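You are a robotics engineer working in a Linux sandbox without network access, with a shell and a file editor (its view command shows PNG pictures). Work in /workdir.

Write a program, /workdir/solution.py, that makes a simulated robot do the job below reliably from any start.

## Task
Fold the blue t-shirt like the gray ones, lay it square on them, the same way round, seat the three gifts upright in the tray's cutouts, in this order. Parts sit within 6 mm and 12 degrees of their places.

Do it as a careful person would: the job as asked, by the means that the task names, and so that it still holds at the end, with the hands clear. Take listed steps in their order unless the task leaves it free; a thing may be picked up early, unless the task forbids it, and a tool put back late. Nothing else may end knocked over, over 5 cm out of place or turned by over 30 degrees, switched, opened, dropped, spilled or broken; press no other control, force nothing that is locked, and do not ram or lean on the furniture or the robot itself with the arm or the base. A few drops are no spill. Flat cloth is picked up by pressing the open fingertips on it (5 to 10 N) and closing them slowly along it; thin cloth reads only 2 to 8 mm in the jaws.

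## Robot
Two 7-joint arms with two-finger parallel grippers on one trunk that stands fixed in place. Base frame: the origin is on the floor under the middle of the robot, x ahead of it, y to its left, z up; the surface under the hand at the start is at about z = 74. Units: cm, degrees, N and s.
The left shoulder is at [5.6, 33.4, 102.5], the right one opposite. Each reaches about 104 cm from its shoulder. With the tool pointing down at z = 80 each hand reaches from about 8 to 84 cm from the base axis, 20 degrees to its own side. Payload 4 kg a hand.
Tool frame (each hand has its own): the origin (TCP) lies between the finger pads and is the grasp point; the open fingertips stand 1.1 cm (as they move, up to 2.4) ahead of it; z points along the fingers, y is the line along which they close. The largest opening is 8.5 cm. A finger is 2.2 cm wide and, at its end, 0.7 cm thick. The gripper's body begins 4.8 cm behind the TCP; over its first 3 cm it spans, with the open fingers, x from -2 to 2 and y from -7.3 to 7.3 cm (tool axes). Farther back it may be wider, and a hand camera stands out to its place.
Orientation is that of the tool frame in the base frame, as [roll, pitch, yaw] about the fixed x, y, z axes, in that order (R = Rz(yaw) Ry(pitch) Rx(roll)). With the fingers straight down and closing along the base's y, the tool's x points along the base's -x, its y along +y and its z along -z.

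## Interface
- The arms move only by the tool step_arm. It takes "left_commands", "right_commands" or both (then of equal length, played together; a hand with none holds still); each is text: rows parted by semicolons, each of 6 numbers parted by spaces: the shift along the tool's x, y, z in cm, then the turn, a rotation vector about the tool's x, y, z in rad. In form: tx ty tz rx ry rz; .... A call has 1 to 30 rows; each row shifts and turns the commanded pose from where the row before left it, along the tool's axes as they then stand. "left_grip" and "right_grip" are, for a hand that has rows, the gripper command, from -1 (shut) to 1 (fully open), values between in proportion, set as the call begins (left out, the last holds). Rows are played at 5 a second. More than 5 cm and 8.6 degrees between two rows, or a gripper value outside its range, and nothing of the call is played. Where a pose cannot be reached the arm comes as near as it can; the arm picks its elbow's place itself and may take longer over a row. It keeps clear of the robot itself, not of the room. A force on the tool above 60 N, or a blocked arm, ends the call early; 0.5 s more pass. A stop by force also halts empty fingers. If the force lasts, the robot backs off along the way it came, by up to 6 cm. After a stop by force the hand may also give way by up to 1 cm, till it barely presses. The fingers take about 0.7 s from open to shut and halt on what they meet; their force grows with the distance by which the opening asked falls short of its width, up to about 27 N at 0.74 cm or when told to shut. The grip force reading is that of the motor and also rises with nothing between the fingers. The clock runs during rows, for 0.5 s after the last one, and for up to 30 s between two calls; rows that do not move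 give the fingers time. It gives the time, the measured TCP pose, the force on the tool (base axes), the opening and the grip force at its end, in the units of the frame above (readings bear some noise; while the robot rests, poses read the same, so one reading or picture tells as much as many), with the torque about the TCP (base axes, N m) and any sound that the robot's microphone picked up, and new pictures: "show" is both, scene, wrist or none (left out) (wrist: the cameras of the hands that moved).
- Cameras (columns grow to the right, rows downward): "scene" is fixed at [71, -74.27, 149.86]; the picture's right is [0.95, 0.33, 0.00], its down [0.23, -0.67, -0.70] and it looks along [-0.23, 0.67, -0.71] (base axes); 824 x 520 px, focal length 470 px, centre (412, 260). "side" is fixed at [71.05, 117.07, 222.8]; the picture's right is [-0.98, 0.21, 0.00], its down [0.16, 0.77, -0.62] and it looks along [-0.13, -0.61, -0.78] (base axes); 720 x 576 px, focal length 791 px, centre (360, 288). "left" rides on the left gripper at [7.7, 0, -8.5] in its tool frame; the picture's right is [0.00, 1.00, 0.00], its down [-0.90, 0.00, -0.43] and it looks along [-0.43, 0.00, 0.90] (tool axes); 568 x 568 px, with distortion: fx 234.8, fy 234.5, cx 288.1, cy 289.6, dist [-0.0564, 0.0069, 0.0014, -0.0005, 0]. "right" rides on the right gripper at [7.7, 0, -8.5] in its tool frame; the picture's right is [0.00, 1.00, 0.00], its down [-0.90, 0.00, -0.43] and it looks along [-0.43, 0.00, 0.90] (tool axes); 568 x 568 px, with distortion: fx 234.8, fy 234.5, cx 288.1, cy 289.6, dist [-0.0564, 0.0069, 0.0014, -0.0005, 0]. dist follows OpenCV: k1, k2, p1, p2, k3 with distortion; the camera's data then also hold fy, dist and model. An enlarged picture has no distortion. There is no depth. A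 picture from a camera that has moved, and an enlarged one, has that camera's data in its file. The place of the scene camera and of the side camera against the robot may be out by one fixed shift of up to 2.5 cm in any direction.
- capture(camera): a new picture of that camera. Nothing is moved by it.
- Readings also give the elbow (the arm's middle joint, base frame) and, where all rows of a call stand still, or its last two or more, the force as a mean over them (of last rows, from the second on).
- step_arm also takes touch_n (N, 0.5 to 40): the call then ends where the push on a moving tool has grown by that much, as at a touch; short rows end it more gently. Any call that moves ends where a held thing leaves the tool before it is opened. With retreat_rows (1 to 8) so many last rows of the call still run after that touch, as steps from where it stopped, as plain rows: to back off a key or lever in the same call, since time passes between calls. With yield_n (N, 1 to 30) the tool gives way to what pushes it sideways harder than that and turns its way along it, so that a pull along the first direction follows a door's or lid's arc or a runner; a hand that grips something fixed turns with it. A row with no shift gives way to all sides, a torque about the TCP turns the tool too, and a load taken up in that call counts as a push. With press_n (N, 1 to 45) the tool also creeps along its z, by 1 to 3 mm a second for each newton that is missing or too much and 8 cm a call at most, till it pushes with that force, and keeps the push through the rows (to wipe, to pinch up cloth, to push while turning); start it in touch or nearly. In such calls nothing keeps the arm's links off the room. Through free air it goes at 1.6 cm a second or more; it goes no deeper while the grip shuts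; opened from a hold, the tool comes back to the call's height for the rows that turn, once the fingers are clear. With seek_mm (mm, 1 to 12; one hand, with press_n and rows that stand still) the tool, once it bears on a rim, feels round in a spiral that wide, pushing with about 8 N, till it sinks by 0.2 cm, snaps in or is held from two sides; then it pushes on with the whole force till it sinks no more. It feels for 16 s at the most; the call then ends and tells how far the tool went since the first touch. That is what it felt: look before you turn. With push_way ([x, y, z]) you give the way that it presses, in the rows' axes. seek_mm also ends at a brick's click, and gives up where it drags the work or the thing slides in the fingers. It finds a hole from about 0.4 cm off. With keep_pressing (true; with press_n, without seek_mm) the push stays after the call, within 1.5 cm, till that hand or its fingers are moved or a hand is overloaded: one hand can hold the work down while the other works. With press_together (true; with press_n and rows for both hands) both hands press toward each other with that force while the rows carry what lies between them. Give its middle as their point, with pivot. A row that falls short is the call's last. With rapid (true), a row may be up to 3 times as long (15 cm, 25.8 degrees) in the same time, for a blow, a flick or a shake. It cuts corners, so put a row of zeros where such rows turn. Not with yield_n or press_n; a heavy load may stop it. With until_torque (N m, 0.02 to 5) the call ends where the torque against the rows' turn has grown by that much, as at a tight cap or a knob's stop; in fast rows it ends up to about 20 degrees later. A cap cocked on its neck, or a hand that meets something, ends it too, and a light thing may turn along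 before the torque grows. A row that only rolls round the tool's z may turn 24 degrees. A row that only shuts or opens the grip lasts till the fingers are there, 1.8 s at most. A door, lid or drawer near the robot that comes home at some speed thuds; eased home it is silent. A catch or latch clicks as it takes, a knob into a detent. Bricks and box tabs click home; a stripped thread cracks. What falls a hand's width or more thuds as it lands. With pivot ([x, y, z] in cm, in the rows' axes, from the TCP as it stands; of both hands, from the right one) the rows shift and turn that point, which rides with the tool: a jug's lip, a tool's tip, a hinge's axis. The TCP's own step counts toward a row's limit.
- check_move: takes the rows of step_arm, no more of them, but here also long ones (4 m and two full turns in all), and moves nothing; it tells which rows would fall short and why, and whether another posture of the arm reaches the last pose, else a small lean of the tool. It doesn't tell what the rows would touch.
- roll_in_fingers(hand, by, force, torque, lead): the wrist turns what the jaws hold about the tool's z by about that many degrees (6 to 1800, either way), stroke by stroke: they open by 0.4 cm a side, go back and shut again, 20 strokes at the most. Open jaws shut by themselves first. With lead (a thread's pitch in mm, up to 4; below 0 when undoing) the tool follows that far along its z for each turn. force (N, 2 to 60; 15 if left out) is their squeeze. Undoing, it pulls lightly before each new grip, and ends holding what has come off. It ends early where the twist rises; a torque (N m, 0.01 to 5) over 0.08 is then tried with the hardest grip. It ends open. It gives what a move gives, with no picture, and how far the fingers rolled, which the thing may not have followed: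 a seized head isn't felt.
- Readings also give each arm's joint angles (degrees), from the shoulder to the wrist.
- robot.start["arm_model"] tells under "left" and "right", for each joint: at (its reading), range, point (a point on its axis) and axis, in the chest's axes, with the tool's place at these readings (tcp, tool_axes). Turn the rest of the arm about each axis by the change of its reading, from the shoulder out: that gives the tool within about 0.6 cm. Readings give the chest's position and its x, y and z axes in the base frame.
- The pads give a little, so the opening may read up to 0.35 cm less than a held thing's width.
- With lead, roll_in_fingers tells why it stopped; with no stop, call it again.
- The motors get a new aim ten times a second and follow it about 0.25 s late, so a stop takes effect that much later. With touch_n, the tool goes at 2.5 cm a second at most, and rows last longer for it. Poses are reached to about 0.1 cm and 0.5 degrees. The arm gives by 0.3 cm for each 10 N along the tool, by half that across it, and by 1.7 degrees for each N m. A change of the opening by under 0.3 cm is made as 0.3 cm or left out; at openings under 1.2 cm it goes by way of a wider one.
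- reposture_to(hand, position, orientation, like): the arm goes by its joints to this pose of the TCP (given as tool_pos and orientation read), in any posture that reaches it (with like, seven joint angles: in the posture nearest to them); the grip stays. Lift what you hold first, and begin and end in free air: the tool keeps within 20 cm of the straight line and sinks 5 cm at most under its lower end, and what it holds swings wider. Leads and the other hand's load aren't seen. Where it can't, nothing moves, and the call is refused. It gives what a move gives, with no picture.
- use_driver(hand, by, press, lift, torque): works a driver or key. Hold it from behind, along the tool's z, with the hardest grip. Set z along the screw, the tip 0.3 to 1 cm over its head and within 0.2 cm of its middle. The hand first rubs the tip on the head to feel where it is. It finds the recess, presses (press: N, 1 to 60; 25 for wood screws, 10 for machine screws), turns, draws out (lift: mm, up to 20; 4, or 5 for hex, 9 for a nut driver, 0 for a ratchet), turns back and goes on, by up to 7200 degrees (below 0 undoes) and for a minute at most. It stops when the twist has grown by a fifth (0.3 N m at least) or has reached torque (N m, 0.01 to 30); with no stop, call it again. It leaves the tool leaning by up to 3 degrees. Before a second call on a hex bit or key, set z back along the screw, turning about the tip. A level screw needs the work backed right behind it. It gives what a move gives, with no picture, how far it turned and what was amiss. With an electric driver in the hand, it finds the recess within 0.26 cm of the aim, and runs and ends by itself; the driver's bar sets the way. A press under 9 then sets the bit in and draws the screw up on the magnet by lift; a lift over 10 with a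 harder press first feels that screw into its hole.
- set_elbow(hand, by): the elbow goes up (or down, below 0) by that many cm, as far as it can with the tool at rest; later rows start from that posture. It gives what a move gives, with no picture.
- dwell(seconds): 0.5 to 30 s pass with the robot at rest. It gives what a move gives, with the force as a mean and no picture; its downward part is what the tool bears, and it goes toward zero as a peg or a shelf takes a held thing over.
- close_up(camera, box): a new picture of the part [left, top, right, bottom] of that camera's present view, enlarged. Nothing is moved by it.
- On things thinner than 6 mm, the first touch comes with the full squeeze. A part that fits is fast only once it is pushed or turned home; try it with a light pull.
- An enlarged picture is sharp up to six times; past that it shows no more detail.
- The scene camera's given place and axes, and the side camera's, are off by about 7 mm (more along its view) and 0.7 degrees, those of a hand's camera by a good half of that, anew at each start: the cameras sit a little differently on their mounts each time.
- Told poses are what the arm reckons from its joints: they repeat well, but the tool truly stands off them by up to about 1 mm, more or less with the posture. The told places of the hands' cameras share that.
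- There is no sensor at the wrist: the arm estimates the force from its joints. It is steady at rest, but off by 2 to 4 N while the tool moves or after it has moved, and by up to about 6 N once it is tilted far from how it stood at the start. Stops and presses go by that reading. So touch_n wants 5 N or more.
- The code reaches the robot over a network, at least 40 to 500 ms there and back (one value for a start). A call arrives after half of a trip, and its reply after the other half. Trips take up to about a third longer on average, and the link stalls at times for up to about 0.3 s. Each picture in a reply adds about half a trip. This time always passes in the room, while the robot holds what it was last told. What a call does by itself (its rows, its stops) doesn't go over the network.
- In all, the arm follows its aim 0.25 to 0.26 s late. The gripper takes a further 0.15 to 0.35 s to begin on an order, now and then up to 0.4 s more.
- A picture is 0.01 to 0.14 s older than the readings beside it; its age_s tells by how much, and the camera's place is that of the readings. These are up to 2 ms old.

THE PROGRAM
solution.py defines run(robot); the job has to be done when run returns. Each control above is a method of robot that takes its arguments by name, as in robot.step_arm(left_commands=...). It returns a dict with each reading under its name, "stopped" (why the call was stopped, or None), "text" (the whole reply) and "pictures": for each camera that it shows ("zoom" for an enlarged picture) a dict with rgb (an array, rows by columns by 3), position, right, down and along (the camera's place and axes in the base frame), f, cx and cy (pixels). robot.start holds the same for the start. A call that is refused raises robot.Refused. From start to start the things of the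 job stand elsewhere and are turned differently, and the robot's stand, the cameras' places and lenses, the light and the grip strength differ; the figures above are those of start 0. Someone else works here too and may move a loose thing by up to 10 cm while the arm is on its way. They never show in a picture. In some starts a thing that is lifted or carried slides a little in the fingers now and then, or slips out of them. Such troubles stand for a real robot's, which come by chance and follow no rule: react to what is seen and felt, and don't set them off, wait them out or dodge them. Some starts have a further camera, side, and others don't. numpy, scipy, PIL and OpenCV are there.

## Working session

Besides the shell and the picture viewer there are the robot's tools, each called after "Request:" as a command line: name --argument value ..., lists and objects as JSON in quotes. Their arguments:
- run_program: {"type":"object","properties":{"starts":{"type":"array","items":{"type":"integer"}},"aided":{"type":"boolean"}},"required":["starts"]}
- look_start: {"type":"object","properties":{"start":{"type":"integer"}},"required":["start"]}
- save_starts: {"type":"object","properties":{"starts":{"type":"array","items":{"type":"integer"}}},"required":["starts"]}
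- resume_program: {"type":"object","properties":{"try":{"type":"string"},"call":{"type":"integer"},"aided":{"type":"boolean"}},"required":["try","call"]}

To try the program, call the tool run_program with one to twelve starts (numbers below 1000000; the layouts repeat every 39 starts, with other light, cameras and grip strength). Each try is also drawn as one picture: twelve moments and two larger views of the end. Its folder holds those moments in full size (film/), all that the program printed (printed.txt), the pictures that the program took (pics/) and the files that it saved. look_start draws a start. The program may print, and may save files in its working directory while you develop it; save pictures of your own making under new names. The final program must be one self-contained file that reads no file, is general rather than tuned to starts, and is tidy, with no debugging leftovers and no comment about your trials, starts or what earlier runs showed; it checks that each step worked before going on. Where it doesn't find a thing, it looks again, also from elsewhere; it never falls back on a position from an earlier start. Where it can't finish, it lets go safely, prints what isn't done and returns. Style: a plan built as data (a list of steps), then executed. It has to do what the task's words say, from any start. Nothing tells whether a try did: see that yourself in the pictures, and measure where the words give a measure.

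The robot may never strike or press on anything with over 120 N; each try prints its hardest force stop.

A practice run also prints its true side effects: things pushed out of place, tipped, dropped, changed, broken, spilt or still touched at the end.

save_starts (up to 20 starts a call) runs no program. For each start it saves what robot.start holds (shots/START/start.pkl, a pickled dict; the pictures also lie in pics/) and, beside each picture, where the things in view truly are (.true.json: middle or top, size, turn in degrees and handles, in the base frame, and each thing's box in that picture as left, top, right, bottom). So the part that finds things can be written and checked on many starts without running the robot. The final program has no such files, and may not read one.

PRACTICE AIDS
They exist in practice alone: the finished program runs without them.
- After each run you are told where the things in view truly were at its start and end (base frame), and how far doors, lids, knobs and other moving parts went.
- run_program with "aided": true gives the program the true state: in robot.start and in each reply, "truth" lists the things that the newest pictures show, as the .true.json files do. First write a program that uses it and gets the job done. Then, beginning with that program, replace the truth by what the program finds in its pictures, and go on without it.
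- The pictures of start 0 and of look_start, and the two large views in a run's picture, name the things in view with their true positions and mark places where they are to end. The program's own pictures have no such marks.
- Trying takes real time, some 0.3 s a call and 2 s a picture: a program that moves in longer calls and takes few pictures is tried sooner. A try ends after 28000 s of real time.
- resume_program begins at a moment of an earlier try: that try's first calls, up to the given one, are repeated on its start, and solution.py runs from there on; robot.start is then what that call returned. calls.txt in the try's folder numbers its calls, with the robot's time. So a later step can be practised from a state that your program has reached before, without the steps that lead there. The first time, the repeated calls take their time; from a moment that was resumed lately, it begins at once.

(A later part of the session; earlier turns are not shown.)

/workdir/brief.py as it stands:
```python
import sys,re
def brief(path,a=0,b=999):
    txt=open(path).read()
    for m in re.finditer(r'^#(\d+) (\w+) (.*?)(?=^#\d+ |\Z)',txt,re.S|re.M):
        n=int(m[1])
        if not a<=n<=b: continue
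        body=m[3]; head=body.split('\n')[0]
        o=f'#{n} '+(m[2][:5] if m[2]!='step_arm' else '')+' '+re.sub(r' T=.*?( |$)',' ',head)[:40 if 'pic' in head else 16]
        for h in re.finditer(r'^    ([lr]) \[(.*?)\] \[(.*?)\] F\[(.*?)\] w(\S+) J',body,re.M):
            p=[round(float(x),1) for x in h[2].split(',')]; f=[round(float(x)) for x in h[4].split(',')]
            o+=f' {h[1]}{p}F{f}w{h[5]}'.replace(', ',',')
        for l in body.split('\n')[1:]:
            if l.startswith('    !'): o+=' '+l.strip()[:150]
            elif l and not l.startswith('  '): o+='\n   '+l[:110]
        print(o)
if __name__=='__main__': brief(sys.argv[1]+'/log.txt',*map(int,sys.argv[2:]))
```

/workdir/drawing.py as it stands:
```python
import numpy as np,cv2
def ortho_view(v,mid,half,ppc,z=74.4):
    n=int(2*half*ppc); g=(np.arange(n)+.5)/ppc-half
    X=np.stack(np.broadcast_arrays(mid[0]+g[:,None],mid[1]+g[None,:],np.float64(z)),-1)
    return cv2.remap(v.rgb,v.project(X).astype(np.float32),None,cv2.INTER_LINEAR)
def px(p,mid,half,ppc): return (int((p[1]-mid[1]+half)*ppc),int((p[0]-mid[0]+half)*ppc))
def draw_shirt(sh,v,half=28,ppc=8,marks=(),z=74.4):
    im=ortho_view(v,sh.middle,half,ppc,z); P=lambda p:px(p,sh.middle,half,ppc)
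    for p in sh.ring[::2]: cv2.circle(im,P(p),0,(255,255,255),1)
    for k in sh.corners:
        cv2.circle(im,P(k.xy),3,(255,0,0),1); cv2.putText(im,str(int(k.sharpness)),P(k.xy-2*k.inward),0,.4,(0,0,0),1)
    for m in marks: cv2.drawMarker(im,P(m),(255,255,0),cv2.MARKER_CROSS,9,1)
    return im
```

View /workdir/v/a.png

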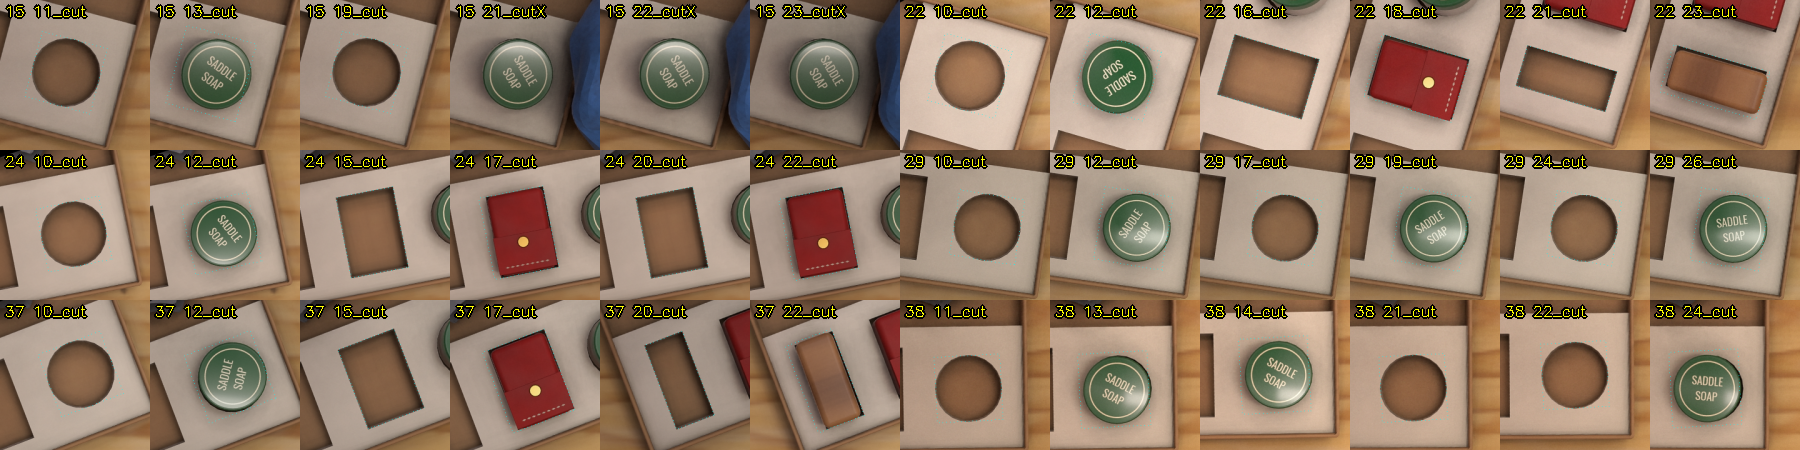

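```bash
cd /workdir; python3 brief.py runs/014_start1022 | sed -n '/== bring the tin/,/== bring the purse/p' | cut -c1-120 | grep -v close | head -42; grep -n -m1 -A42 "== bring the brush" runs/014_start1024/log.txt | grep -E "^[0-9]+-(    [lr!]|GIFT|bring)" | cut -c1-260 | tail -12; grep -h wall runs/014*/log.txt
```

```text
   == bring the tin
#20  3s sim 3.6  l[56.2,40.7,91.0]F[-1,-1,-3]w8.52/0.1
   GIFT tin [64.01 42.64] 0.0 True
#22  1s sim 2.3  l[63.9,42.6,80.4]F[-2,-1,-1]w7.83/0.1
#23  1s sim 0.8  l[64.0,42.7,80.5]F[0,-1,-1]w7.83/0.1
#24  1s sim 1.8  l[64.0,42.7,77.5]F[-1,-1,-1]w7.83/0.1
#25  2s sim 2.0  l[64.0,42.7,77.5]F[-1,-1,-1]w5.28/25.2
#26  11s sim 4.0  l[40.0,6.0,82.3]F[-1,0,-2]w5.25/23.9
#27  6s sim 1.0  l[40.1,5.9,78.7]F[-1,0,-1]w5.25/23.8
#28  18s sim 2.4  l[40.1,5.9,77.4]F[-1,-2,0]w5.16/22.0 ! stopped in row 9 (left hand): the force on the tool changed by 
#29  10s sim 1.8  l[40.1,6.0,77.4]F[-1,0,-2]w6.63/0.1
#30  8s sim 1.3  l[40.2,6.0,89.0]F[-2,-1,-3]w6.63/0.1
#31  2s sim 3.3  l[40.1,48.1,108.1]F[-3,-1,-4]w6.63/0.0
#32  2s sim 3.2  r[34.9,0.3,91.2]F[0,0,1]w8.52/0.1
   GIFT tin [39.41  6.34] 0.0 True
   == calibrate the right camera
#34  2s sim 3.4  r[33.4,11.4,91.2]F[0,-1,0]w8.52/0.0
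   GIFT tin [39.39  6.13] 0.0 True
#36  4s sim 5.9  r[45.3,1.3,91.2]F[1,0,0]w8.52/0.1
   GIFT tin [39.27  6.46] 0.0 True
   SHIFT {'left': array([ 0.26079344, -0.62245172, -0.29811435]), 'right': array([-0.08394568,  0.13804272,  0.06
   == seat the tin
#38  3s sim 4.0  r[50.8,-8.0,90.1]F[0,2,0]w8.52/0.0
   CUT [57.65 -4.62] 75 5.54 5.53
#40  2s sim 2.2  r[34.2,0.6,91.2]F[1,0,1]w8.52/0.0
   GIFT tin [39.33  6.24] 0.0 True
#42  2s sim 2.4  r[39.3,6.2,80.7]F[1,0,1]w7.83/0.1
#43  1s sim 0.8  r[39.3,6.2,80.7]F[1,0,0]w7.83/0.0
#44  6s sim 1.8  r[39.3,6.3,77.7]F[1,0,2]w7.83/0.1
#45  13s sim 2.0  r[39.3,6.3,77.7]F[1,0,2]w5.16/25.6
#46  18s sim 2.6  r[57.6,-4.6,82.0]F[0,1,-1]w5.16/23.8
#47  2s sim 1.1  r[57.6,-4.5,79.8]F[0,0,-1]w5.16/24.4
#48  1s sim 0.8  r[57.6,-4.7,79.8]F[1,0,0]w5.16/24.5
#49  3s sim 2.4  r[57.6,-4.6,78.2]F[0,1,1]w5.16/24.1 ! stopped in row 9 (right hand): the force on the tool changed by a
#50  3s sim 1.8  r[57.7,-4.6,78.2]F[0,1,1]w6.57/0.1
#51  2s sim 1.4  r[57.7,-4.7,89.0]F[0,-2,0]w6.57/0.0
#52  2s sim 2.2  r[50.9,-8.0,90.0]F[0,0,0]w6.57/0.2
   CUT [57.74 -4.88] 75 5.88 5.71
   == bring the purse
350-    l [48.12, 3.97, 77.82] [-179.9, -0.1, 45.7] F[-0.4, 2.3, 0.2] w2.69/45.3 J[46, 46, 18, 93, -19, 44, -65]
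351-    ! stopped in row 8 (left hand): the force on the tool changed by as much as was asked; the commanded pose now lies on the row's line, as far along as the tool got
353-    l [48.12, 3.96, 77.83] [-179.9, -0.1, 45.7] F[-0.2, 2.1, -0.5] w4.38/0.0 J[46, 46, 18, 93, -19, 44, -65]
355-    l [48.08, 3.96, 88.92] [-179.9, -0.1, 45.7] F[0.2, 1.8, -0.3] w4.38/0.0 J[47, 37, 21, 87, -14, 59, -68]
357-    l [40.29, 47.96, 107.9] [179.8, 0.1, -0.4] F[-0.2, 0.8, 1.0] w4.38/0.0 J[0, 9, 28, 92, -4, 81, 29]
359-    r [42.39, -1.14, 90.59] [179.7, 0.0, 41.4] F[-1.1, -1.5, 1.9] w5.95/0.2 J[30, 33, -17, 91, 11, 58, -9]
361-GIFT brush not seen at [48.  4.]
363-    l [42.15, 20.16, 115.94] [179.8, 0.1, -0.3] F[1.5, 1.1, -1.4] w4.38/0.0 J[30, 10, 14, 75, -2, 95, -16]
364-    r [42.14, -19.82, 115.46] [179.9, -0.1, -0.1] F[-1.0, -0.2, 0.6] w5.95/0.0 J[15, 10, -6, 76, 1, 94, -21]
368-    l [40.25, 48.04, 107.89] [179.8, 0.1, -0.4] F[0.5, 3.6, 0.3] w4.38/0.0 J[1, 9, 29, 92, -5, 81, 30]
370-    r [24.26, -40.77, 92.12] [178.5, -12.1, -31.8] F[-1.9, -1.2, 2.0] w5.95/0.1 J[-39, -14, -18, 145, -1, 36, -9]
371-    ! right hand out of reach, approached as far as the arm can: row 12 (row 12: joint 4 at its end (1 is at the shoulder); short by 2.1 cm and 6.0 degrees)
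wall 690.5817663669586
wall 597.5395588874817
wall 481.179039478302
wall 583.6143724918365
wall 742.1911096572876
wall 1114.841285943985
```

```bash
cd /workdir; wc -l src/*.py; cat dev.py hooks.py exp.py; cat src/a_core.py
```

```text
  307 src/a_core.py
  157 src/b_view.py
   92 src/c_table.py
   99 src/d_shirt.py
  111 src/d_things.py
  146 src/e_cloth.py
   91 src/f_job.py
  293 src/g_fold.py
  243 src/h_gifts.py
   66 src/i_plan.py
 1605 total
"""dev harness: wraps the robot to log calls; loads src/*.py into one namespace"""
import glob,time,os,json,pickle,traceback
import numpy as np
def source(): return '\n\n'.join(open(f).read() for f in sorted(glob.glob('/workdir/src/*.py')))
def load():
    import types,sys
    m=types.ModuleType('sol'); sys.modules['sol']=m
    for f in sorted(glob.glob('/workdir/src/*.py')): exec(compile(open(f).read(),f,'exec'),m.__dict__)
    return m
def log(*a):
    with open('log.txt','a') as f: print(*a,file=f)
class Spy:
    def __init__(s,r):
        s._r=r; s.start=r.start; s.Refused=r.Refused; s.n=0; s.t=r.start.get('time_s',0); s.truth={}; s.w0=time.time()
        s._truth(r.start)
    def _truth(s,r):
        for t in r.get('truth',[]) or []: s.truth[t['name'] if not(t['name'].startswith('folded') and t['centre'][2]<77) else 'low']=t
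    def __getattr__(s,name):
        f=getattr(s._r,name)
        def g(**k):
            t=time.time(); s.n+=1
            try: r=f(**k)
            except Exception as e:
                log(f'#{s.n} {name} REFUSED {e}'); raise
            s._truth(r)
            o=f'#{s.n} {name} {time.time()-t:.0f}s'
            if 'time_s' in r:
                o+=f" sim {r['time_s']-s.t:.1f} T={r['time_s']}"; s.t=r['time_s']
                for h in('left','right'):
                    if h+'_commands' in k or k.get('hand')==h:
                        o+=f"\n    {h[0]} {r[h+'_tool_pos']} {r[h+'_orientation']} F{r[h+'_force']} w{r[h+'_gripper_width']}/{r[h+'_gripper_force']} J{[round(x) for x in r[h+'_joint angles']]}"
                extra=[l for l in r['text'].split('\n') if not l.startswith(('left_','right_','time_s','chest','left joints allow','right joints allow'))]
                if extra: o+='\n    ! '+' | '.join(extra)[:400]
            else: o+=' '+str(k)[:80]
            if r.get('pictures'): o+=' pic '+sorted(glob.glob('pics/*.png'))[-1][5:]
            log(o); return r
        return g
"""dev hooks: logs and pictures around the solution's functions"""
import numpy as np,geo,cv2
from dev import log
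from drawing import draw_shirt
N=[0]; TAG=['heap']
def install(S):
    def watch(name):
        f=getattr(S,name)
        def g(*a,**k):
            log('>>',name,*[x for x in a if isinstance(x,str)]); TAG[0]=name; return f(*a,**k)
        setattr(S,name,g)
    for n in 'lay_flat lay_sideways shake_out fetch put_shirt_down fold_side fold_hem_up stack_shirt'.split(): watch(n)
    gift_hooks(S)
    init=S.Shirt.__init__
    def shirt_init(self,views,z=74.4):
        init(self,views,z)
        if len(views)==1:
            N[0]+=1; geo.save(f'look{N[0]:02d}_{TAG[0]}.png',draw_shirt(self,views[0],28,8,z=z))
            log('LOOK',N[0],TAG[0],f'area {self.area:.0f} print {self.print_area:.0f} whole {self.whole} hems {len(self.hems())}',self.middle.round(1))
    S.Shirt.__init__=shirt_init
    fit=S.Shirt.fit
    def shirt_fit(self,start,*shape,**k):
        f,m=fit(self,start,*shape,**k); uv=f.to_local(self.ring)
        log('FIT',f.origin.round(1),round(f.angle,1),'miss',round(m,2),'u',uv[:,0].min().round(1),uv[:,0].max().round(1),'v',' '.join(f'{uv[np.abs(uv[:,0]-u)<.5,1].min():.1f}/{uv[np.abs(uv[:,0]-u)<.5,1].max():.1f}' for u in (5,12,19,28,36) if uv[:,0].min()+1<u<uv[:,0].max()-1)); return f,m
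    S.Shirt.fit=shirt_fit
    def peek(job,mid=None,r=22):
        p=job.arms.robot.start['pictures']['scene']; v=S.View(p,np.ones(3))
        mid=S.at(job.tray.origin,86) if mid is None else mid
        c=v.project(np.array(mid,float)); h=r*p['f']/np.linalg.norm(mid-v.position)
        box=[max(c[0]-h,0),max(c[1]-h,0),min(c[0]+h,p['rgb'].shape[1]),min(c[1]+h,p['rgb'].shape[0])]
        try: im=job.arms.close_up('scene',box)['rgb']
        except Exception as e: log('peek failed',e); return
        N[0]+=1; geo.save(f'look{N[0]:02d}_peek.png',cv2.resize(im,(448,448),interpolation=cv2.INTER_AREA))
    S.Job.peek=peek

def gift_hooks(S):
    def tile(view,mid,z,pts,tag):
        p=dict(rgb=view.rgb,position=view.position,right=view.axes[:,0],down=view.axes[:,1],along=view.axes[:,2],f=view.focal[0],fy=view.focal[1],cx=view.centre[0],cy=view.centre[1])
        im=geo.ortho(p,z,mid[0]-6,mid[0]+6,mid[1]-6,mid[1]+6,20).copy()
        for q in pts: cv2.circle(im,tuple(int(x) for x in((q-mid+6)*20)[::-1]),0,(0,255,255),1)
        N[0]+=1; geo.save(f'gift{N[0]:02d}_{tag}.png',im)
    mg=S.measure_gift
    def measure_gift(view,g):
        m=g.frame.origin
        try: mg(view,g)
        except S.Trouble: tile(view,m,74+g.height,[],g.name+'X'); log('GIFT',g.name,'not seen at',m.round(1)); raise
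        tile(view,m,74+g.height,g.outline(),g.name); log('GIFT',g.name,g.frame.origin.round(2),round(g.frame.angle,1),g.upright)
    S.measure_gift=measure_gift
    mc=S.measure_cutout
    def measure_cutout(view,place):
        try: f,l,w=mc(view,place)
        except S.Trouble: tile(view,place.origin,75.55,[],'cutX'); log('CUT not seen'); raise
        tile(view,place.origin,75.55,f.to_base(S.along_ring(S.rectangle(l,w),.3)),'cut'); log('CUT',f.origin.round(2),round(f.angle,1),round(l,2),round(w,2)); return f,l,w
    S.measure_cutout=measure_cutout
def plan_hooks(S,jobs):
    for st in S.PLAN:
        def wrapped(job,*a,st=st,f=st.action):
            jobs[:]=[job]; log('==',st.name); TAG[0]=f.__name__
            f(job,*a)
            if f.__name__=='calibrate': log('SHIFT',job.eyes.shift)
            if f.__name__=='survey': log('work',job.work,'tray',job.tray)
            if f.__name__=='locate_gifts': log('relay',job.relay)
        wrapped.__name__=st.action.__name__; st.action=wrapped
import dev,time,os,numpy as np,geo,traceback
from dev import log
S=dev.load()
def both(*a): log(*a); print(*a)
S.print=both
import hooks; hooks.install(S)
JOBS=[]; hooks.plan_hooks(S,JOBS)
def run(robot):
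    s=int(os.getcwd().split('start')[1]); t0=time.time()
    if 1000<=s<2000: S.PLAN[:]=S.PLAN[:1]+S.PLAN[7:]
    try: S.run(robot)
    except Exception: both('EXC',traceback.format_exc())
    JOBS[0].peek()
    log('wall',time.time()-t0)
import math
from collections import Counter
from contextlib import suppress
from dataclasses import dataclass
from itertools import combinations, islice, permutations
from typing import Callable

import cv2
import numpy as np
from scipy import ndimage, optimize
from scipy.spatial import cKDTree
from scipy.spatial.transform import Rotation

# Lengths are in cm, angles in degrees, forces in N; all places are in the base frame.
TABLE = 74.0
HANDS = ("left", "right")
SIDE = {"left": 1.0, "right": -1.0}
SHOULDER = {"left": np.array([6.0, 33.0, 102.5]), "right": np.array([6.0, -33.0, 102.5])}
UPPER_ARM, FOREARM, WRIST_TO_TCP = 42.1, 31.4, 31.0
FULL_OPENING = 8.5
CAMERA_PLACE = np.array([7.7, 0.0, -8.5])                                     # in the tool frame
CAMERA_AXES = np.array([[0, 1, 0], [-0.902, 0, -0.432], [-0.432, 0, 0.902]]).T  # right, down, along
FINGER_SLOPE = 0.075        # a hand camera sees its own fingers only farther down than this


class Trouble(Exception):
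    """A step did not work out."""


class OutOfReach(Trouble):
    """The arms cannot take the poses that were wanted."""


class NotInView(Trouble):
    """A picture does not show what was looked for."""


# ---------------------------------------------------------------- geometry

def unit(v):
    return np.asarray(v, float) / np.linalg.norm(v)


def way(angle):
    return np.array([math.cos(math.radians(angle)), math.sin(math.radians(angle))])


def bearing(v):
    return math.degrees(math.atan2(v[1], v[0]))


def wrap(angle, period=360.0):
    return (angle + period / 2) % period - period / 2


def dist(a, b):
    return float(np.linalg.norm(np.subtract(a, b)))


def at(xy, z):
    return np.array([xy[0], xy[1], z], float)


def turn_about(axis, angle):
    return Rotation.from_rotvec(unit(axis) * math.radians(angle)).as_matrix()


@dataclass
class Frame:
    """A place and heading on the table: u runs along the heading, v to its left."""
    origin: np.ndarray
    angle: float

    def to_base(self, uv):
        return self.origin + np.asarray(uv, float) @ np.array([way(self.angle), way(self.angle + 90)])

    def to_local(self, xy):
        return (np.asarray(xy, float) - self.origin) @ np.array([way(self.angle), way(self.angle + 90)]).T


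# ---------------------------------------------------------------- tool poses

UPRIGHT = np.zeros(2)
MOST_YAW = 125.0            # the wrist turns this far from the arm's own heading
ARM_RADII = np.array([9.5] * 6 + [6.3, 6.0, 6.0, 5.5, 5.0, 4.0])


def lean_turn(lean):
    return Rotation.from_rotvec(np.radians([lean[1], -lean[0], 0.0])).as_matrix()


class Pose:
    """A tool pose: fingers down with the camera on the side `yaw`, then leant to point along `lean` (degrees)."""

    def __init__(self, p, yaw=0.0, lean=UPRIGHT, ahead=0.0):
        self.yaw, self.lean = float(yaw), np.asarray(lean, float)
        (c, s) = way(yaw)
        self.R = lean_turn(lean) @ np.array([[c, s, 0.0], [s, -c, 0.0], [0.0, 0.0, -1.0]])
        self.p = np.asarray(p, float) - ahead * self.R[:, 2]

    @classmethod
    def from_axes(cls, hand, p, axes):
        lean = math.degrees(math.acos(np.clip(-axes[2, 2], -1, 1))) * way(bearing(axes[:, 2]))
        heading = outward(hand, p)
        return cls(p, heading + wrap(bearing(lean_turn(lean).T @ axes[:, 0]) - heading), lean)

    def point(self, ahead):
        return self.p + ahead * self.R[:, 2]

    def shifted(self, by):
        return Pose(self.p + np.asarray(by, float), self.yaw, self.lean)

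    def raised(self, by):
        return self.shifted([0, 0, by])

    def towards(self, other, share):
        return Pose(*(a + share * (b - a) for a, b in ((self.p, other.p), (self.yaw, other.yaw), (self.lean, other.lean))))

    def angle_to(self, other):
        return math.hypot(other.yaw - self.yaw, dist(other.lean, self.lean))


def outward(hand, point):
    return bearing(np.subtract(point[:2], SHOULDER[hand][:2]))


def allowed_yaw(hand, point, yaw):
    heading = outward(hand, point)
    return float(np.clip(yaw, heading - MOST_YAW, heading + MOST_YAW))


def tips_ahead(opening):
    """How far the fingertips stand ahead of the TCP at this opening."""
    return math.sqrt(5.7 ** 2 - (opening / 2 - 0.55) ** 2) - 3.27


def arm_at(hand, pose):
    """Centres of balls that hold the arm and its camera, elbow up; and whether it takes the pose with a margin."""
    along, camera = pose.R[:, 2], pose.p + pose.R @ CAMERA_PLACE
    wrist = pose.point(-WRIST_TO_TCP)
    reach = wrist - SHOULDER[hand]
    span = np.linalg.norm(reach)
    drop = math.acos(np.clip((span ** 2 + FOREARM ** 2 - UPPER_ARM ** 2) / (2 * span * FOREARM), -1, 1))
    slope = math.asin(reach[2] / span) - drop
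    forearm = at(unit(reach[:2]) * math.cos(slope), math.sin(slope))
    elbow = wrist - FOREARM * forearm
    balls = np.vstack([np.linspace(SHOULDER[hand], elbow, 5)[2:], np.linspace(elbow, wrist, 5)[1:-1],
                       np.linspace(wrist, pose.point(-6), 5), camera])
    return balls, 27.0 < span < 70.5 and forearm @ along > math.cos(math.radians(106)) and camera[2] > TABLE + 8


def within_reach(hand, pose):
    return arm_at(hand, pose)[1]


def cheapest(offers):
    """From each hand's (cost, pose) offers, the poses within reach that cost least with the arms kept apart."""
    def usable(hand):
        for cost, pose in sorted(offers[hand], key=lambda offer: offer[0]):
            balls, reached = arm_at(hand, pose)
            if reached or len(offers[hand]) == 1:
                yield cost, pose, balls

    for count in (1, 70):
        entries = [list(islice(usable(hand), count)) for hand in HANDS]
        if not all(entries):
            raise OutOfReach("a place is out of reach")
        costs, poses, balls = ([[entry[k] for entry in own] for own in entries] for k in range(3))
        gaps = np.linalg.norm(np.array(balls[0])[:, None, :, None] - np.array(balls[1])[None, :, None, :], axis=-1)
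        overlap = np.maximum(ARM_RADII[:, None] + ARM_RADII - gaps, 0).max((2, 3))
        if not overlap.any():
            break
    total = np.add.outer(*costs) + 15 * overlap
    best = np.unravel_index(total.argmin(), total.shape)
    return {hand: own[k] for hand, own, k in zip(HANDS, poses, best)}, float(total.min())


def leaning_offers(hand, point, yaw, wish=UPRIGHT, before=UPRIGHT, ahead=0.0):
    """Poses at a point in all kinds of lean, priced by how far that is from the wish and from the one before."""
    leans = [wish, before] + [size * way(outward(hand, point)) for size in range(0, 70, 3)]
    leans += [size * way(angle) for size in range(10, 51, 10) for angle in range(0, 360, 30)]
    yaw = allowed_yaw(hand, point, yaw)
    return [(dist(lean, wish) + 0.5 * dist(lean, before), Pose(point, yaw, lean, ahead)) for lean in leans]


# ---------------------------------------------------------------- the robot

class Arms:
    """Moves the hands along poses of the base frame and keeps the newest readings."""

    def __init__(self, robot):
        self.robot = robot
        self.reading = robot.start
        self.aim = {hand: self.pose(hand) for hand in HANDS}

    def pose(self, hand):
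        axes = Rotation.from_euler("xyz", self.reading[hand + "_orientation"], degrees=True).as_matrix()
        return Pose.from_axes(hand, self.reading[hand + "_tool_pos"], axes)

    def width(self, hand):
        return self.reading[hand + "_gripper_width"]

    def force(self, hand):
        return np.array(self.reading[hand + "_force"], float)

    def _rows(self, hand, poses):
        rows, before = [], self.aim[hand]
        for pose in poses:
            twist = Rotation.from_matrix(before.R.T @ pose.R).as_rotvec()
            rows.append(" ".join(f"{x:.5f}" for x in (*before.R.T @ (pose.p - before.p), *twist)))
            before = pose
        return "; ".join(rows)

    def play(self, tracks, openings=None, **options):
        """Plays one pose a row for each hand; returns why it ended early, or None."""
        count = max(len(track) for track in tracks.values())
        for first in range(0, count, 30):
            call = dict(options)
            for hand, track in tracks.items():
                poses = (track + track[-1:] * count)[first:min(first + 30, count)]
                call[hand + "_commands"] = self._rows(hand, poses)
                self.aim[hand] = poses[-1]
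                if openings and hand in openings:
                    call[hand + "_grip"] = float(np.clip(2 * openings[hand] / FULL_OPENING - 1, -1, 1))
            self.reading = self.robot.step_arm(**call)
            stopped = self.reading["stopped"] or ("out of reach" in self.reading["text"] and "fell short") or None
            if stopped or "press_n" in options:
                self.aim.update({hand: self.pose(hand) for hand in tracks})
            if stopped:
                return stopped
        return None

    def move(self, routes, openings=None, step=4.5, **options):
        """Takes each hand along its route, a pose or a list of poses, keeping the hands in time."""
        routes = {hand: [route] if isinstance(route, Pose) else route for hand, route in routes.items()}
        tracks = {hand: [] for hand in routes}
        before = {hand: self.aim[hand] for hand in routes}
        for leg in range(max(len(route) for route in routes.values())):
            goal = {hand: route[min(leg, len(route) - 1)] for hand, route in routes.items()}
            rows = max(max(dist(before[hand].p, goal[hand].p) / step, before[hand].angle_to(goal[hand]) / 7.5)
                       for hand in routes)
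            rows = max(1, math.ceil(rows))
            for hand in routes:
                tracks[hand] += [before[hand].towards(goal[hand], (k + 1) / rows) for k in range(rows)]
            before = goal
        return self.play(tracks, openings, **options)

    def routes(self, paths, ahead=0.0, keep_lean=False):
        """Poses for paths[hand], a list of (point, yaw), leant as far as the reach and the other arm demand."""
        before = dict(self.aim)
        wish = {hand: before[hand].lean if keep_lean else UPRIGHT for hand in paths}
        routes = {hand: [] for hand in paths}
        for legs in zip(*paths.values()):
            goals = dict(zip(paths, legs))
            starts = {hand: (before[hand].point(ahead), before[hand].yaw) for hand in paths}
            pieces = max(1, *(math.ceil(dist(starts[hand][0], goals[hand][0]) / 14) for hand in paths))
            for share in np.arange(1, pieces + 1) / pieces:
                offers = {hand: [(0.0, before[hand])] for hand in HANDS}
                for hand in paths:
                    point, yaw = (a + share * (b - a) for a, b in zip(starts[hand], goals[hand]))
                    offers[hand] = leaning_offers(hand, point, yaw, wish[hand], before[hand].lean, ahead)
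                before = cheapest(offers)[0]
                for hand in paths:
                    routes[hand].append(before[hand])
        return routes

    def go(self, routes, openings=None, **options):
        """A move through free air that has to arrive."""
        stopped = self.move(routes, openings, **options)
        if stopped == "fell short":
            stopped = self.move({hand: route if isinstance(route, Pose) else route[-1]
                                 for hand, route in routes.items()}, openings, **options)
        if stopped:
            raise Trouble(f"a move ended early: {stopped}")

    def settle(self, hand, route, opening=None):
        """Follows the route, comes to rest, and takes out what the readings show to be amiss."""
        self.go({hand: route + route[-1:] * 2}, opening and {hand: opening}, step=3.0)
        self.aim[hand] = self.pose(hand)
        self.go({hand: route[-1]})

    def grip(self, openings, rows=4, **options):
        """Sets the openings while the hands hold their place."""
        tracks = {hand: [self.aim[hand].raised(0.02 * (k % 2)) for k in range(rows)] for hand in openings}
        return self.play(tracks, openings, **options)

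    def reposture(self, hand, pose):
        """Goes to a pose by the joints, into the posture with the elbow up and a little outward."""
        angles = Rotation.from_matrix(pose.R).as_euler("xyz", degrees=True)
        side = SIDE[hand]
        try:
            self.reading = self.robot.reposture_to(hand=hand, position=pose.p.tolist(), orientation=angles.tolist(),
                                                   like=[-12 * side, 22, -25 * side, 75, 8 * side, 88, 0])
        except self.robot.Refused:
            self.go({hand: pose})
        self.aim[hand] = self.pose(hand)

    def twisted(self, hand):
        """Whether the shoulder has wound itself out of that posture."""
        _, lift, twist = self.reading[hand + "_joint angles"][:3]
        return lift < 0 or not -75 < twist * SIDE[hand] < 35

    def picture(self, camera):
        return self.robot.capture(camera=camera)["pictures"][camera]

    def close_up(self, camera, box):
        return self.robot.close_up(camera=camera, box=[int(x) for x in box])["pictures"]["zoom"]
```

```bash
cd /workdir; cat src/b_view.py src/c_table.py
```

```text
# ---------------------------------------------------------------- pictures

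class View:
    """A picture with its camera's model, and its colours told relative to the table's wood."""

    def __init__(self, picture, wood, shift=np.zeros(3)):
        self.rgb = picture["rgb"]
        self.focal = np.array([picture["f"], picture.get("fy", picture["f"])])
        self.centre = np.array([picture["cx"], picture["cy"]])
        self.lens = np.zeros(5) if picture.get("dist") is None else np.asarray(picture["dist"], float)
        self.axes = np.array([picture["right"], picture["down"], picture["along"]], float).T
        self.position = np.asarray(picture["position"], float) + self.axes @ shift
        light = cv2.GaussianBlur(self.rgb.astype(np.float32), (0, 0), 0.8) + 1
        red, green, blue = np.moveaxis(np.log(light / np.float32(wood)), -1, 0)
        self.blue, self.green, self.bright = blue - red, green - (red + blue) / 2, green

    def _bend(self, x, y):
        k1, k2, p1, p2, k3 = self.lens
        r2 = x * x + y * y
        gain = 1 + r2 * (k1 + r2 * (k2 + r2 * k3))
        return np.stack([x * gain + 2 * p1 * x * y + p2 * (r2 + 2 * x * x),
                         y * gain + 2 * p2 * x * y + p1 * (r2 + 2 * y * y)], -1)

    def project(self, points):
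        seen = (np.asarray(points, float) - self.position) @ self.axes
        depth = np.maximum(seen[..., 2], 1e-3)
        x, y = np.clip(seen[..., 0] / depth, -2, 2), np.clip(seen[..., 1] / depth, -2, 2)
        return self.centre + self.focal * self._bend(x, y)

    def rays(self, pixels):
        bent = (np.asarray(pixels, float) - self.centre) / self.focal
        straight = bent.copy()
        for _ in range(10):
            straight += bent - self._bend(straight[..., 0], straight[..., 1])
        return np.concatenate([straight, np.ones_like(straight[..., :1])], -1) @ self.axes.T

    def on_plane(self, pixels, z):
        rays = self.rays(pixels)
        return self.position[:2] + rays[..., :2] * ((z - self.position[2]) / rays[..., 2:])

    def clear(self, pixels):
        """Which pixels lie in the picture and above the fingers."""
        inside = (pixels >= 0).all(-1) & (pixels <= np.array(self.rgb.shape[1::-1]) - 1).all(-1)
        return inside & ((pixels[..., 1] - self.centre[1]) / self.focal[1] < FINGER_SLOPE)


class Chart:
    """The views' colours drawn onto a level plane; each cell comes from the camera most nearly above it."""

    def __init__(self, views, z, low, high, cells_per_cm):
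        self.low, self.scale = np.asarray(low, float), cells_per_cm
        shape = np.round((np.asarray(high) - self.low) * cells_per_cm).astype(int)
        self.xy = self.low + np.stack(np.indices(shape), -1) / cells_per_cm
        points = np.concatenate([self.xy, np.full((*shape, 1), z)], -1)
        layers, nearest = np.zeros((3, *shape), np.float32), np.full(shape, np.inf)
        for view in views:
            pixels = view.project(points)
            off = np.linalg.norm(self.xy - view.position[:2], axis=-1)
            better = view.clear(pixels) & (off < nearest)
            nearest[better] = off[better]
            for layer, source in zip(layers, (view.blue, view.green, view.bright)):
                layer[better] = cv2.remap(source, pixels.astype(np.float32), None, cv2.INTER_LINEAR)[better]
        self.blue, self.green, self.bright = layers
        self.seen = np.isfinite(nearest)

    def disc(self, diameter):
        size = int(diameter * self.scale) | 1
        return cv2.getStructuringElement(cv2.MORPH_ELLIPSE, (size, size))

    def opened(self, mask, diameter):
        return cv2.morphologyEx(mask.astype(np.uint8), cv2.MORPH_OPEN, self.disc(diameter)) > 0

    def closed(self, mask, diameter):
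        return cv2.morphologyEx(mask.astype(np.uint8), cv2.MORPH_CLOSE, self.disc(diameter)) > 0

    def area(self, mask):
        return mask.sum() / self.scale ** 2

    def patches(self, mask, least):
        """The mask's connected patches of at least that area, largest first."""
        count, labels, stats, _ = cv2.connectedComponentsWithStats((mask & self.seen).astype(np.uint8), connectivity=4)
        order = sorted(range(1, count), key=lambda k: -stats[k, cv2.CC_STAT_AREA])
        return [labels == k for k in order if stats[k, cv2.CC_STAT_AREA] >= least * self.scale ** 2]

    def sample(self, layer, xy):
        cells = (np.asarray(xy, float) - self.low) * self.scale
        return ndimage.map_coordinates(layer.astype(np.float32), np.moveaxis(cells, -1, 0), order=1, mode="nearest")

    def filled(self, polygon):
        mask = np.zeros(self.seen.shape, np.uint8)
        cv2.fillPoly(mask, [np.round((polygon - self.low) * self.scale)[:, ::-1].astype(np.int32)], 1)
        return mask > 0

    def outline(self, mask, spacing=0.25):
        """The patch's outer edge, anticlockwise, in even steps."""
        contours, _ = cv2.findContours(mask.astype(np.uint8), cv2.RETR_EXTERNAL, cv2.CHAIN_APPROX_NONE)
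        ring = self.low + max(contours, key=len)[:, 0, ::-1] / self.scale
        ring = ndimage.gaussian_filter1d(ring, 1.2, axis=0, mode="wrap")
        if cv2.contourArea(ring.astype(np.float32), oriented=True) < 0:
            ring = ring[::-1]
        return along_ring(ring, spacing)


def along_ring(ring, spacing):
    ring = np.vstack([ring, ring[:1]])
    run = np.concatenate([[0], np.cumsum(np.linalg.norm(np.diff(ring, axis=0), axis=1))])
    marks = np.arange(0, run[-1], spacing)
    return np.stack([np.interp(marks, run, ring[:, k]) for k in range(ring.shape[1])], -1)


def rectangle(length, width):
    return np.array([[1, 1], [-1, 1], [-1, -1], [1, -1]]) * np.array([length, width]) / 2


def tight_box(points):
    """The smallest rectangle round the points: its frame (heading along the longer side), length and width."""
    middle, (a, b), angle = cv2.minAreaRect(np.asarray(points, np.float32))
    return Frame(np.array(middle), angle if a >= b else angle + 90), max(a, b), min(a, b)


def wood_colour(picture):
    """The colour that this camera gives to the table top."""
    view = View(picture, np.ones(3))
    x, y = np.meshgrid(np.arange(34.0, 70.0), np.arange(-25.0, 25.0) + view.position[1])
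    points = np.stack([x, y, np.full(x.shape, TABLE)], -1).reshape(-1, 3)
    pixels = view.project(points)
    pixels = np.round(pixels[view.clear(pixels)]).astype(int)
    colours = view.rgb[pixels[:, 1], pixels[:, 0]] + 1.0
    warmth = colours[:, 0] - colours[:, 2]
    return np.median(colours[warmth > np.percentile(warmth, 50)], axis=0)


class Eyes:
    """Takes pictures with the hand cameras."""

    def __init__(self, arms):
        self.arms = arms
        self.wood = {}
        self.shift = {hand: np.zeros(3) for hand in HANDS}      # each camera's error, in its own axes

    def view(self, hand, picture=None):
        picture = picture or self.arms.picture(hand)
        if hand not in self.wood:
            self.wood[hand] = wood_colour(picture)
        return View(picture, self.wood[hand], self.shift[hand])

    def zoom(self, hand, points):
        """An enlarged picture of the part of the hand's view that holds these points."""
        told, tool = self.arms.robot.start["pictures"][hand], self.arms.pose(hand)
        seen = ((np.asarray(points, float) - tool.p) @ tool.R - CAMERA_PLACE) @ CAMERA_AXES
        pixels = np.array([told["cx"], told["cy"]]) + told["f"] * seen[:, :2] / np.maximum(seen[:, 2:], 1.0)
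        size = np.array(told["rgb"].shape[1::-1])
        low, high = np.clip(pixels.min(0), 0, size - 100), np.clip(pixels.max(0), 100, size)
        return self.view(hand, self.arms.close_up(hand, [*low, *np.maximum(high, low + 60)]))

    def zoom_on(self, hand, xy, radius):
        return self.zoom(hand, [at(np.add(xy, corner), TABLE + 1) for corner in rectangle(2 * radius, 2 * radius)])
# ---------------------------------------------------------------- seeing the table

SURVEYED = (14, -90), (98, 80)
NEUTRAL = 0.33              # gray, cream and blue things are bluer than this; wood and card are not
TRAY_SIZE = (35.0, 24.0)    # in the tray's frame, u points to the end with the cutouts
INSERT_MIDDLE, INSERT_SIZE, INSERT_TOP = (12.2, 0.0), (10.1, 23.2), TABLE + 1.55
PILE_MIDDLE, PILE_SIZE, PILE_TOP = (-5.2, 0.0), (22.9, 18.9), TABLE + 4.6
CUTOUT_MIDDLES = {"tin": (12.3, 7.35), "purse": (12.3, -0.38), "brush": (12.3, -7.42)}


def in_box(uv, middle, size):
    return (np.abs(uv - middle) <= np.divide(size, 2)).all(-1)


def find_tray(views):
    """The tray's frame: where a light insert with three dark cutouts lies next to a light pile."""
    chart = Chart(views, INSERT_TOP, *SURVEYED, 2)
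    light = np.where(chart.seen, np.where((chart.blue > NEUTRAL) & (chart.bright > -1.3), 1.0, -1.0), 0)
    cells = (np.stack(np.indices((97, 97)), -1) - 48) / chart.scale
    best = (0.0, None)
    for angle in range(-180, 180, 3):
        uv = Frame(np.zeros(2), angle).to_local(cells)
        holes = np.any([in_box(uv, middle, (4.4, 2.8)) for middle in CUTOUT_MIDDLES.values()], 0)
        rims = in_box(uv, INSERT_MIDDLE, INSERT_SIZE) & ~np.any(
            [in_box(uv, middle, (7.4, 5.4)) for middle in CUTOUT_MIDDLES.values()], 0)
        around = in_box(uv, (12.0, 0.0), (16.0, 29.0)) & ~in_box(uv, (0, 0), TRAY_SIZE)
        parts = (in_box(uv, PILE_MIDDLE, (14.0, 12.0)), 1), (rims, 1), (holes, -1), (around, -1)
        pattern = sum(sign * part / part.sum() for part, sign in parts) / len(parts)
        score = cv2.filter2D(light.astype(np.float32), -1, pattern.astype(np.float32), borderType=cv2.BORDER_CONSTANT)
        cell = np.unravel_index(score.argmax(), score.shape)
        best = max(best, (score[cell], Frame(chart.xy[cell], angle)), key=lambda entry: entry[0])
    if best[0] < 0.7:
        raise NotInView("the tray is not in view")
    return best[1]


def find_pile(view, tray):
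    """The frame of the gray pile, heading to its collar."""
    chart = Chart([view], PILE_TOP - 0.5, tray.origin - 25, tray.origin + 25, 4)
    uv = tray.to_local(chart.xy)
    gray = in_box(uv, PILE_MIDDLE, np.add(PILE_SIZE, (1.5, 4))) & (chart.blue > NEUTRAL + 0.1) & (chart.blue < SHIRT_BLUE)
    patches = chart.patches(chart.opened(chart.closed(gray, 1.0), 3.0), 250)
    if not patches:
        raise NotInView("the gray pile is not in view")
    uv = tray.to_local(chart.outline(patches[0]))
    back, (right, left) = np.percentile(uv[:, 0], 8), np.percentile(uv[:, 1], [10, 90])
    return Frame(tray.to_base([back + PILE_SIZE[0] / 2 - 0.6, (left + right) / 2]), tray.angle)


class Room:
    """How far each place on the table is from everything but the shirt."""

    def __init__(self, views, tray):
        self.chart = chart = Chart(views, TABLE + 1, *SURVEYED, 2)
        self.known = in_box(tray.to_local(chart.xy), (0, 0), TRAY_SIZE)
        self.taken = ~chart.seen
        self._mark(chart, 5.0)
        rows = ~chart.opened(self.taken, 2.0)[:, np.abs(chart.xy[0, :, 1] - 8) < 22]
        self.near_edge = chart.xy[(rows.mean(1) > 0.6).argmax(), 0, 0]
        self._measure()

    def _mark(self, chart, fringe):
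        wood = (chart.blue < 0.58) & (np.abs(chart.green) < 0.28) & (chart.bright > -1.0)
        shirt = cv2.dilate(chart.opened(chart.blue > SHIRT_BLUE, 2).astype(np.uint8), chart.disc(fringe)) > 0
        self.taken = np.where(chart.seen & ~shirt, ~wood, self.taken)

    def _measure(self):
        chart = self.chart
        free = ~(chart.opened(self.taken, 2.0) | self.known) | (chart.xy[..., 0] < self.near_edge + 1.5)
        self.gap = (ndimage.distance_transform_edt(free) - ndimage.distance_transform_edt(~free)) / chart.scale

    def update(self, view):
        self._mark(Chart([view], TABLE + 1, *SURVEYED, 2), 2.5)
        self._measure()

    def add(self, outline):
        """Marks a thing that its colour does not tell from the table."""
        self.known |= self.chart.filled(outline)
        self._measure()

    def clearance(self, xy):
        return self.chart.sample(self.gap, np.atleast_2d(xy)).reshape(np.shape(xy)[:-1])

    def place_for(self, outline):
        """The frame, near the robot and heading away from it, in which this outline has the most room."""
        def merit(frame):
            room = np.minimum(self.clearance(frame.to_base(outline)), 4.0)
            return (room.min() + 3 * room.mean() - 0.03 * abs(frame.origin[1]) - 0.1 * frame.origin[0]
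                    - 0.05 * abs(frame.angle))
        nearest = max(self.near_edge + 1.0, 28.0)
        return max((Frame(np.array([x, y]), angle) for x in (nearest, nearest + 2) for y in np.arange(-10.0, 26.0)
                    for angle in (-10, -5, 0, 5, 10)), key=merit)
```

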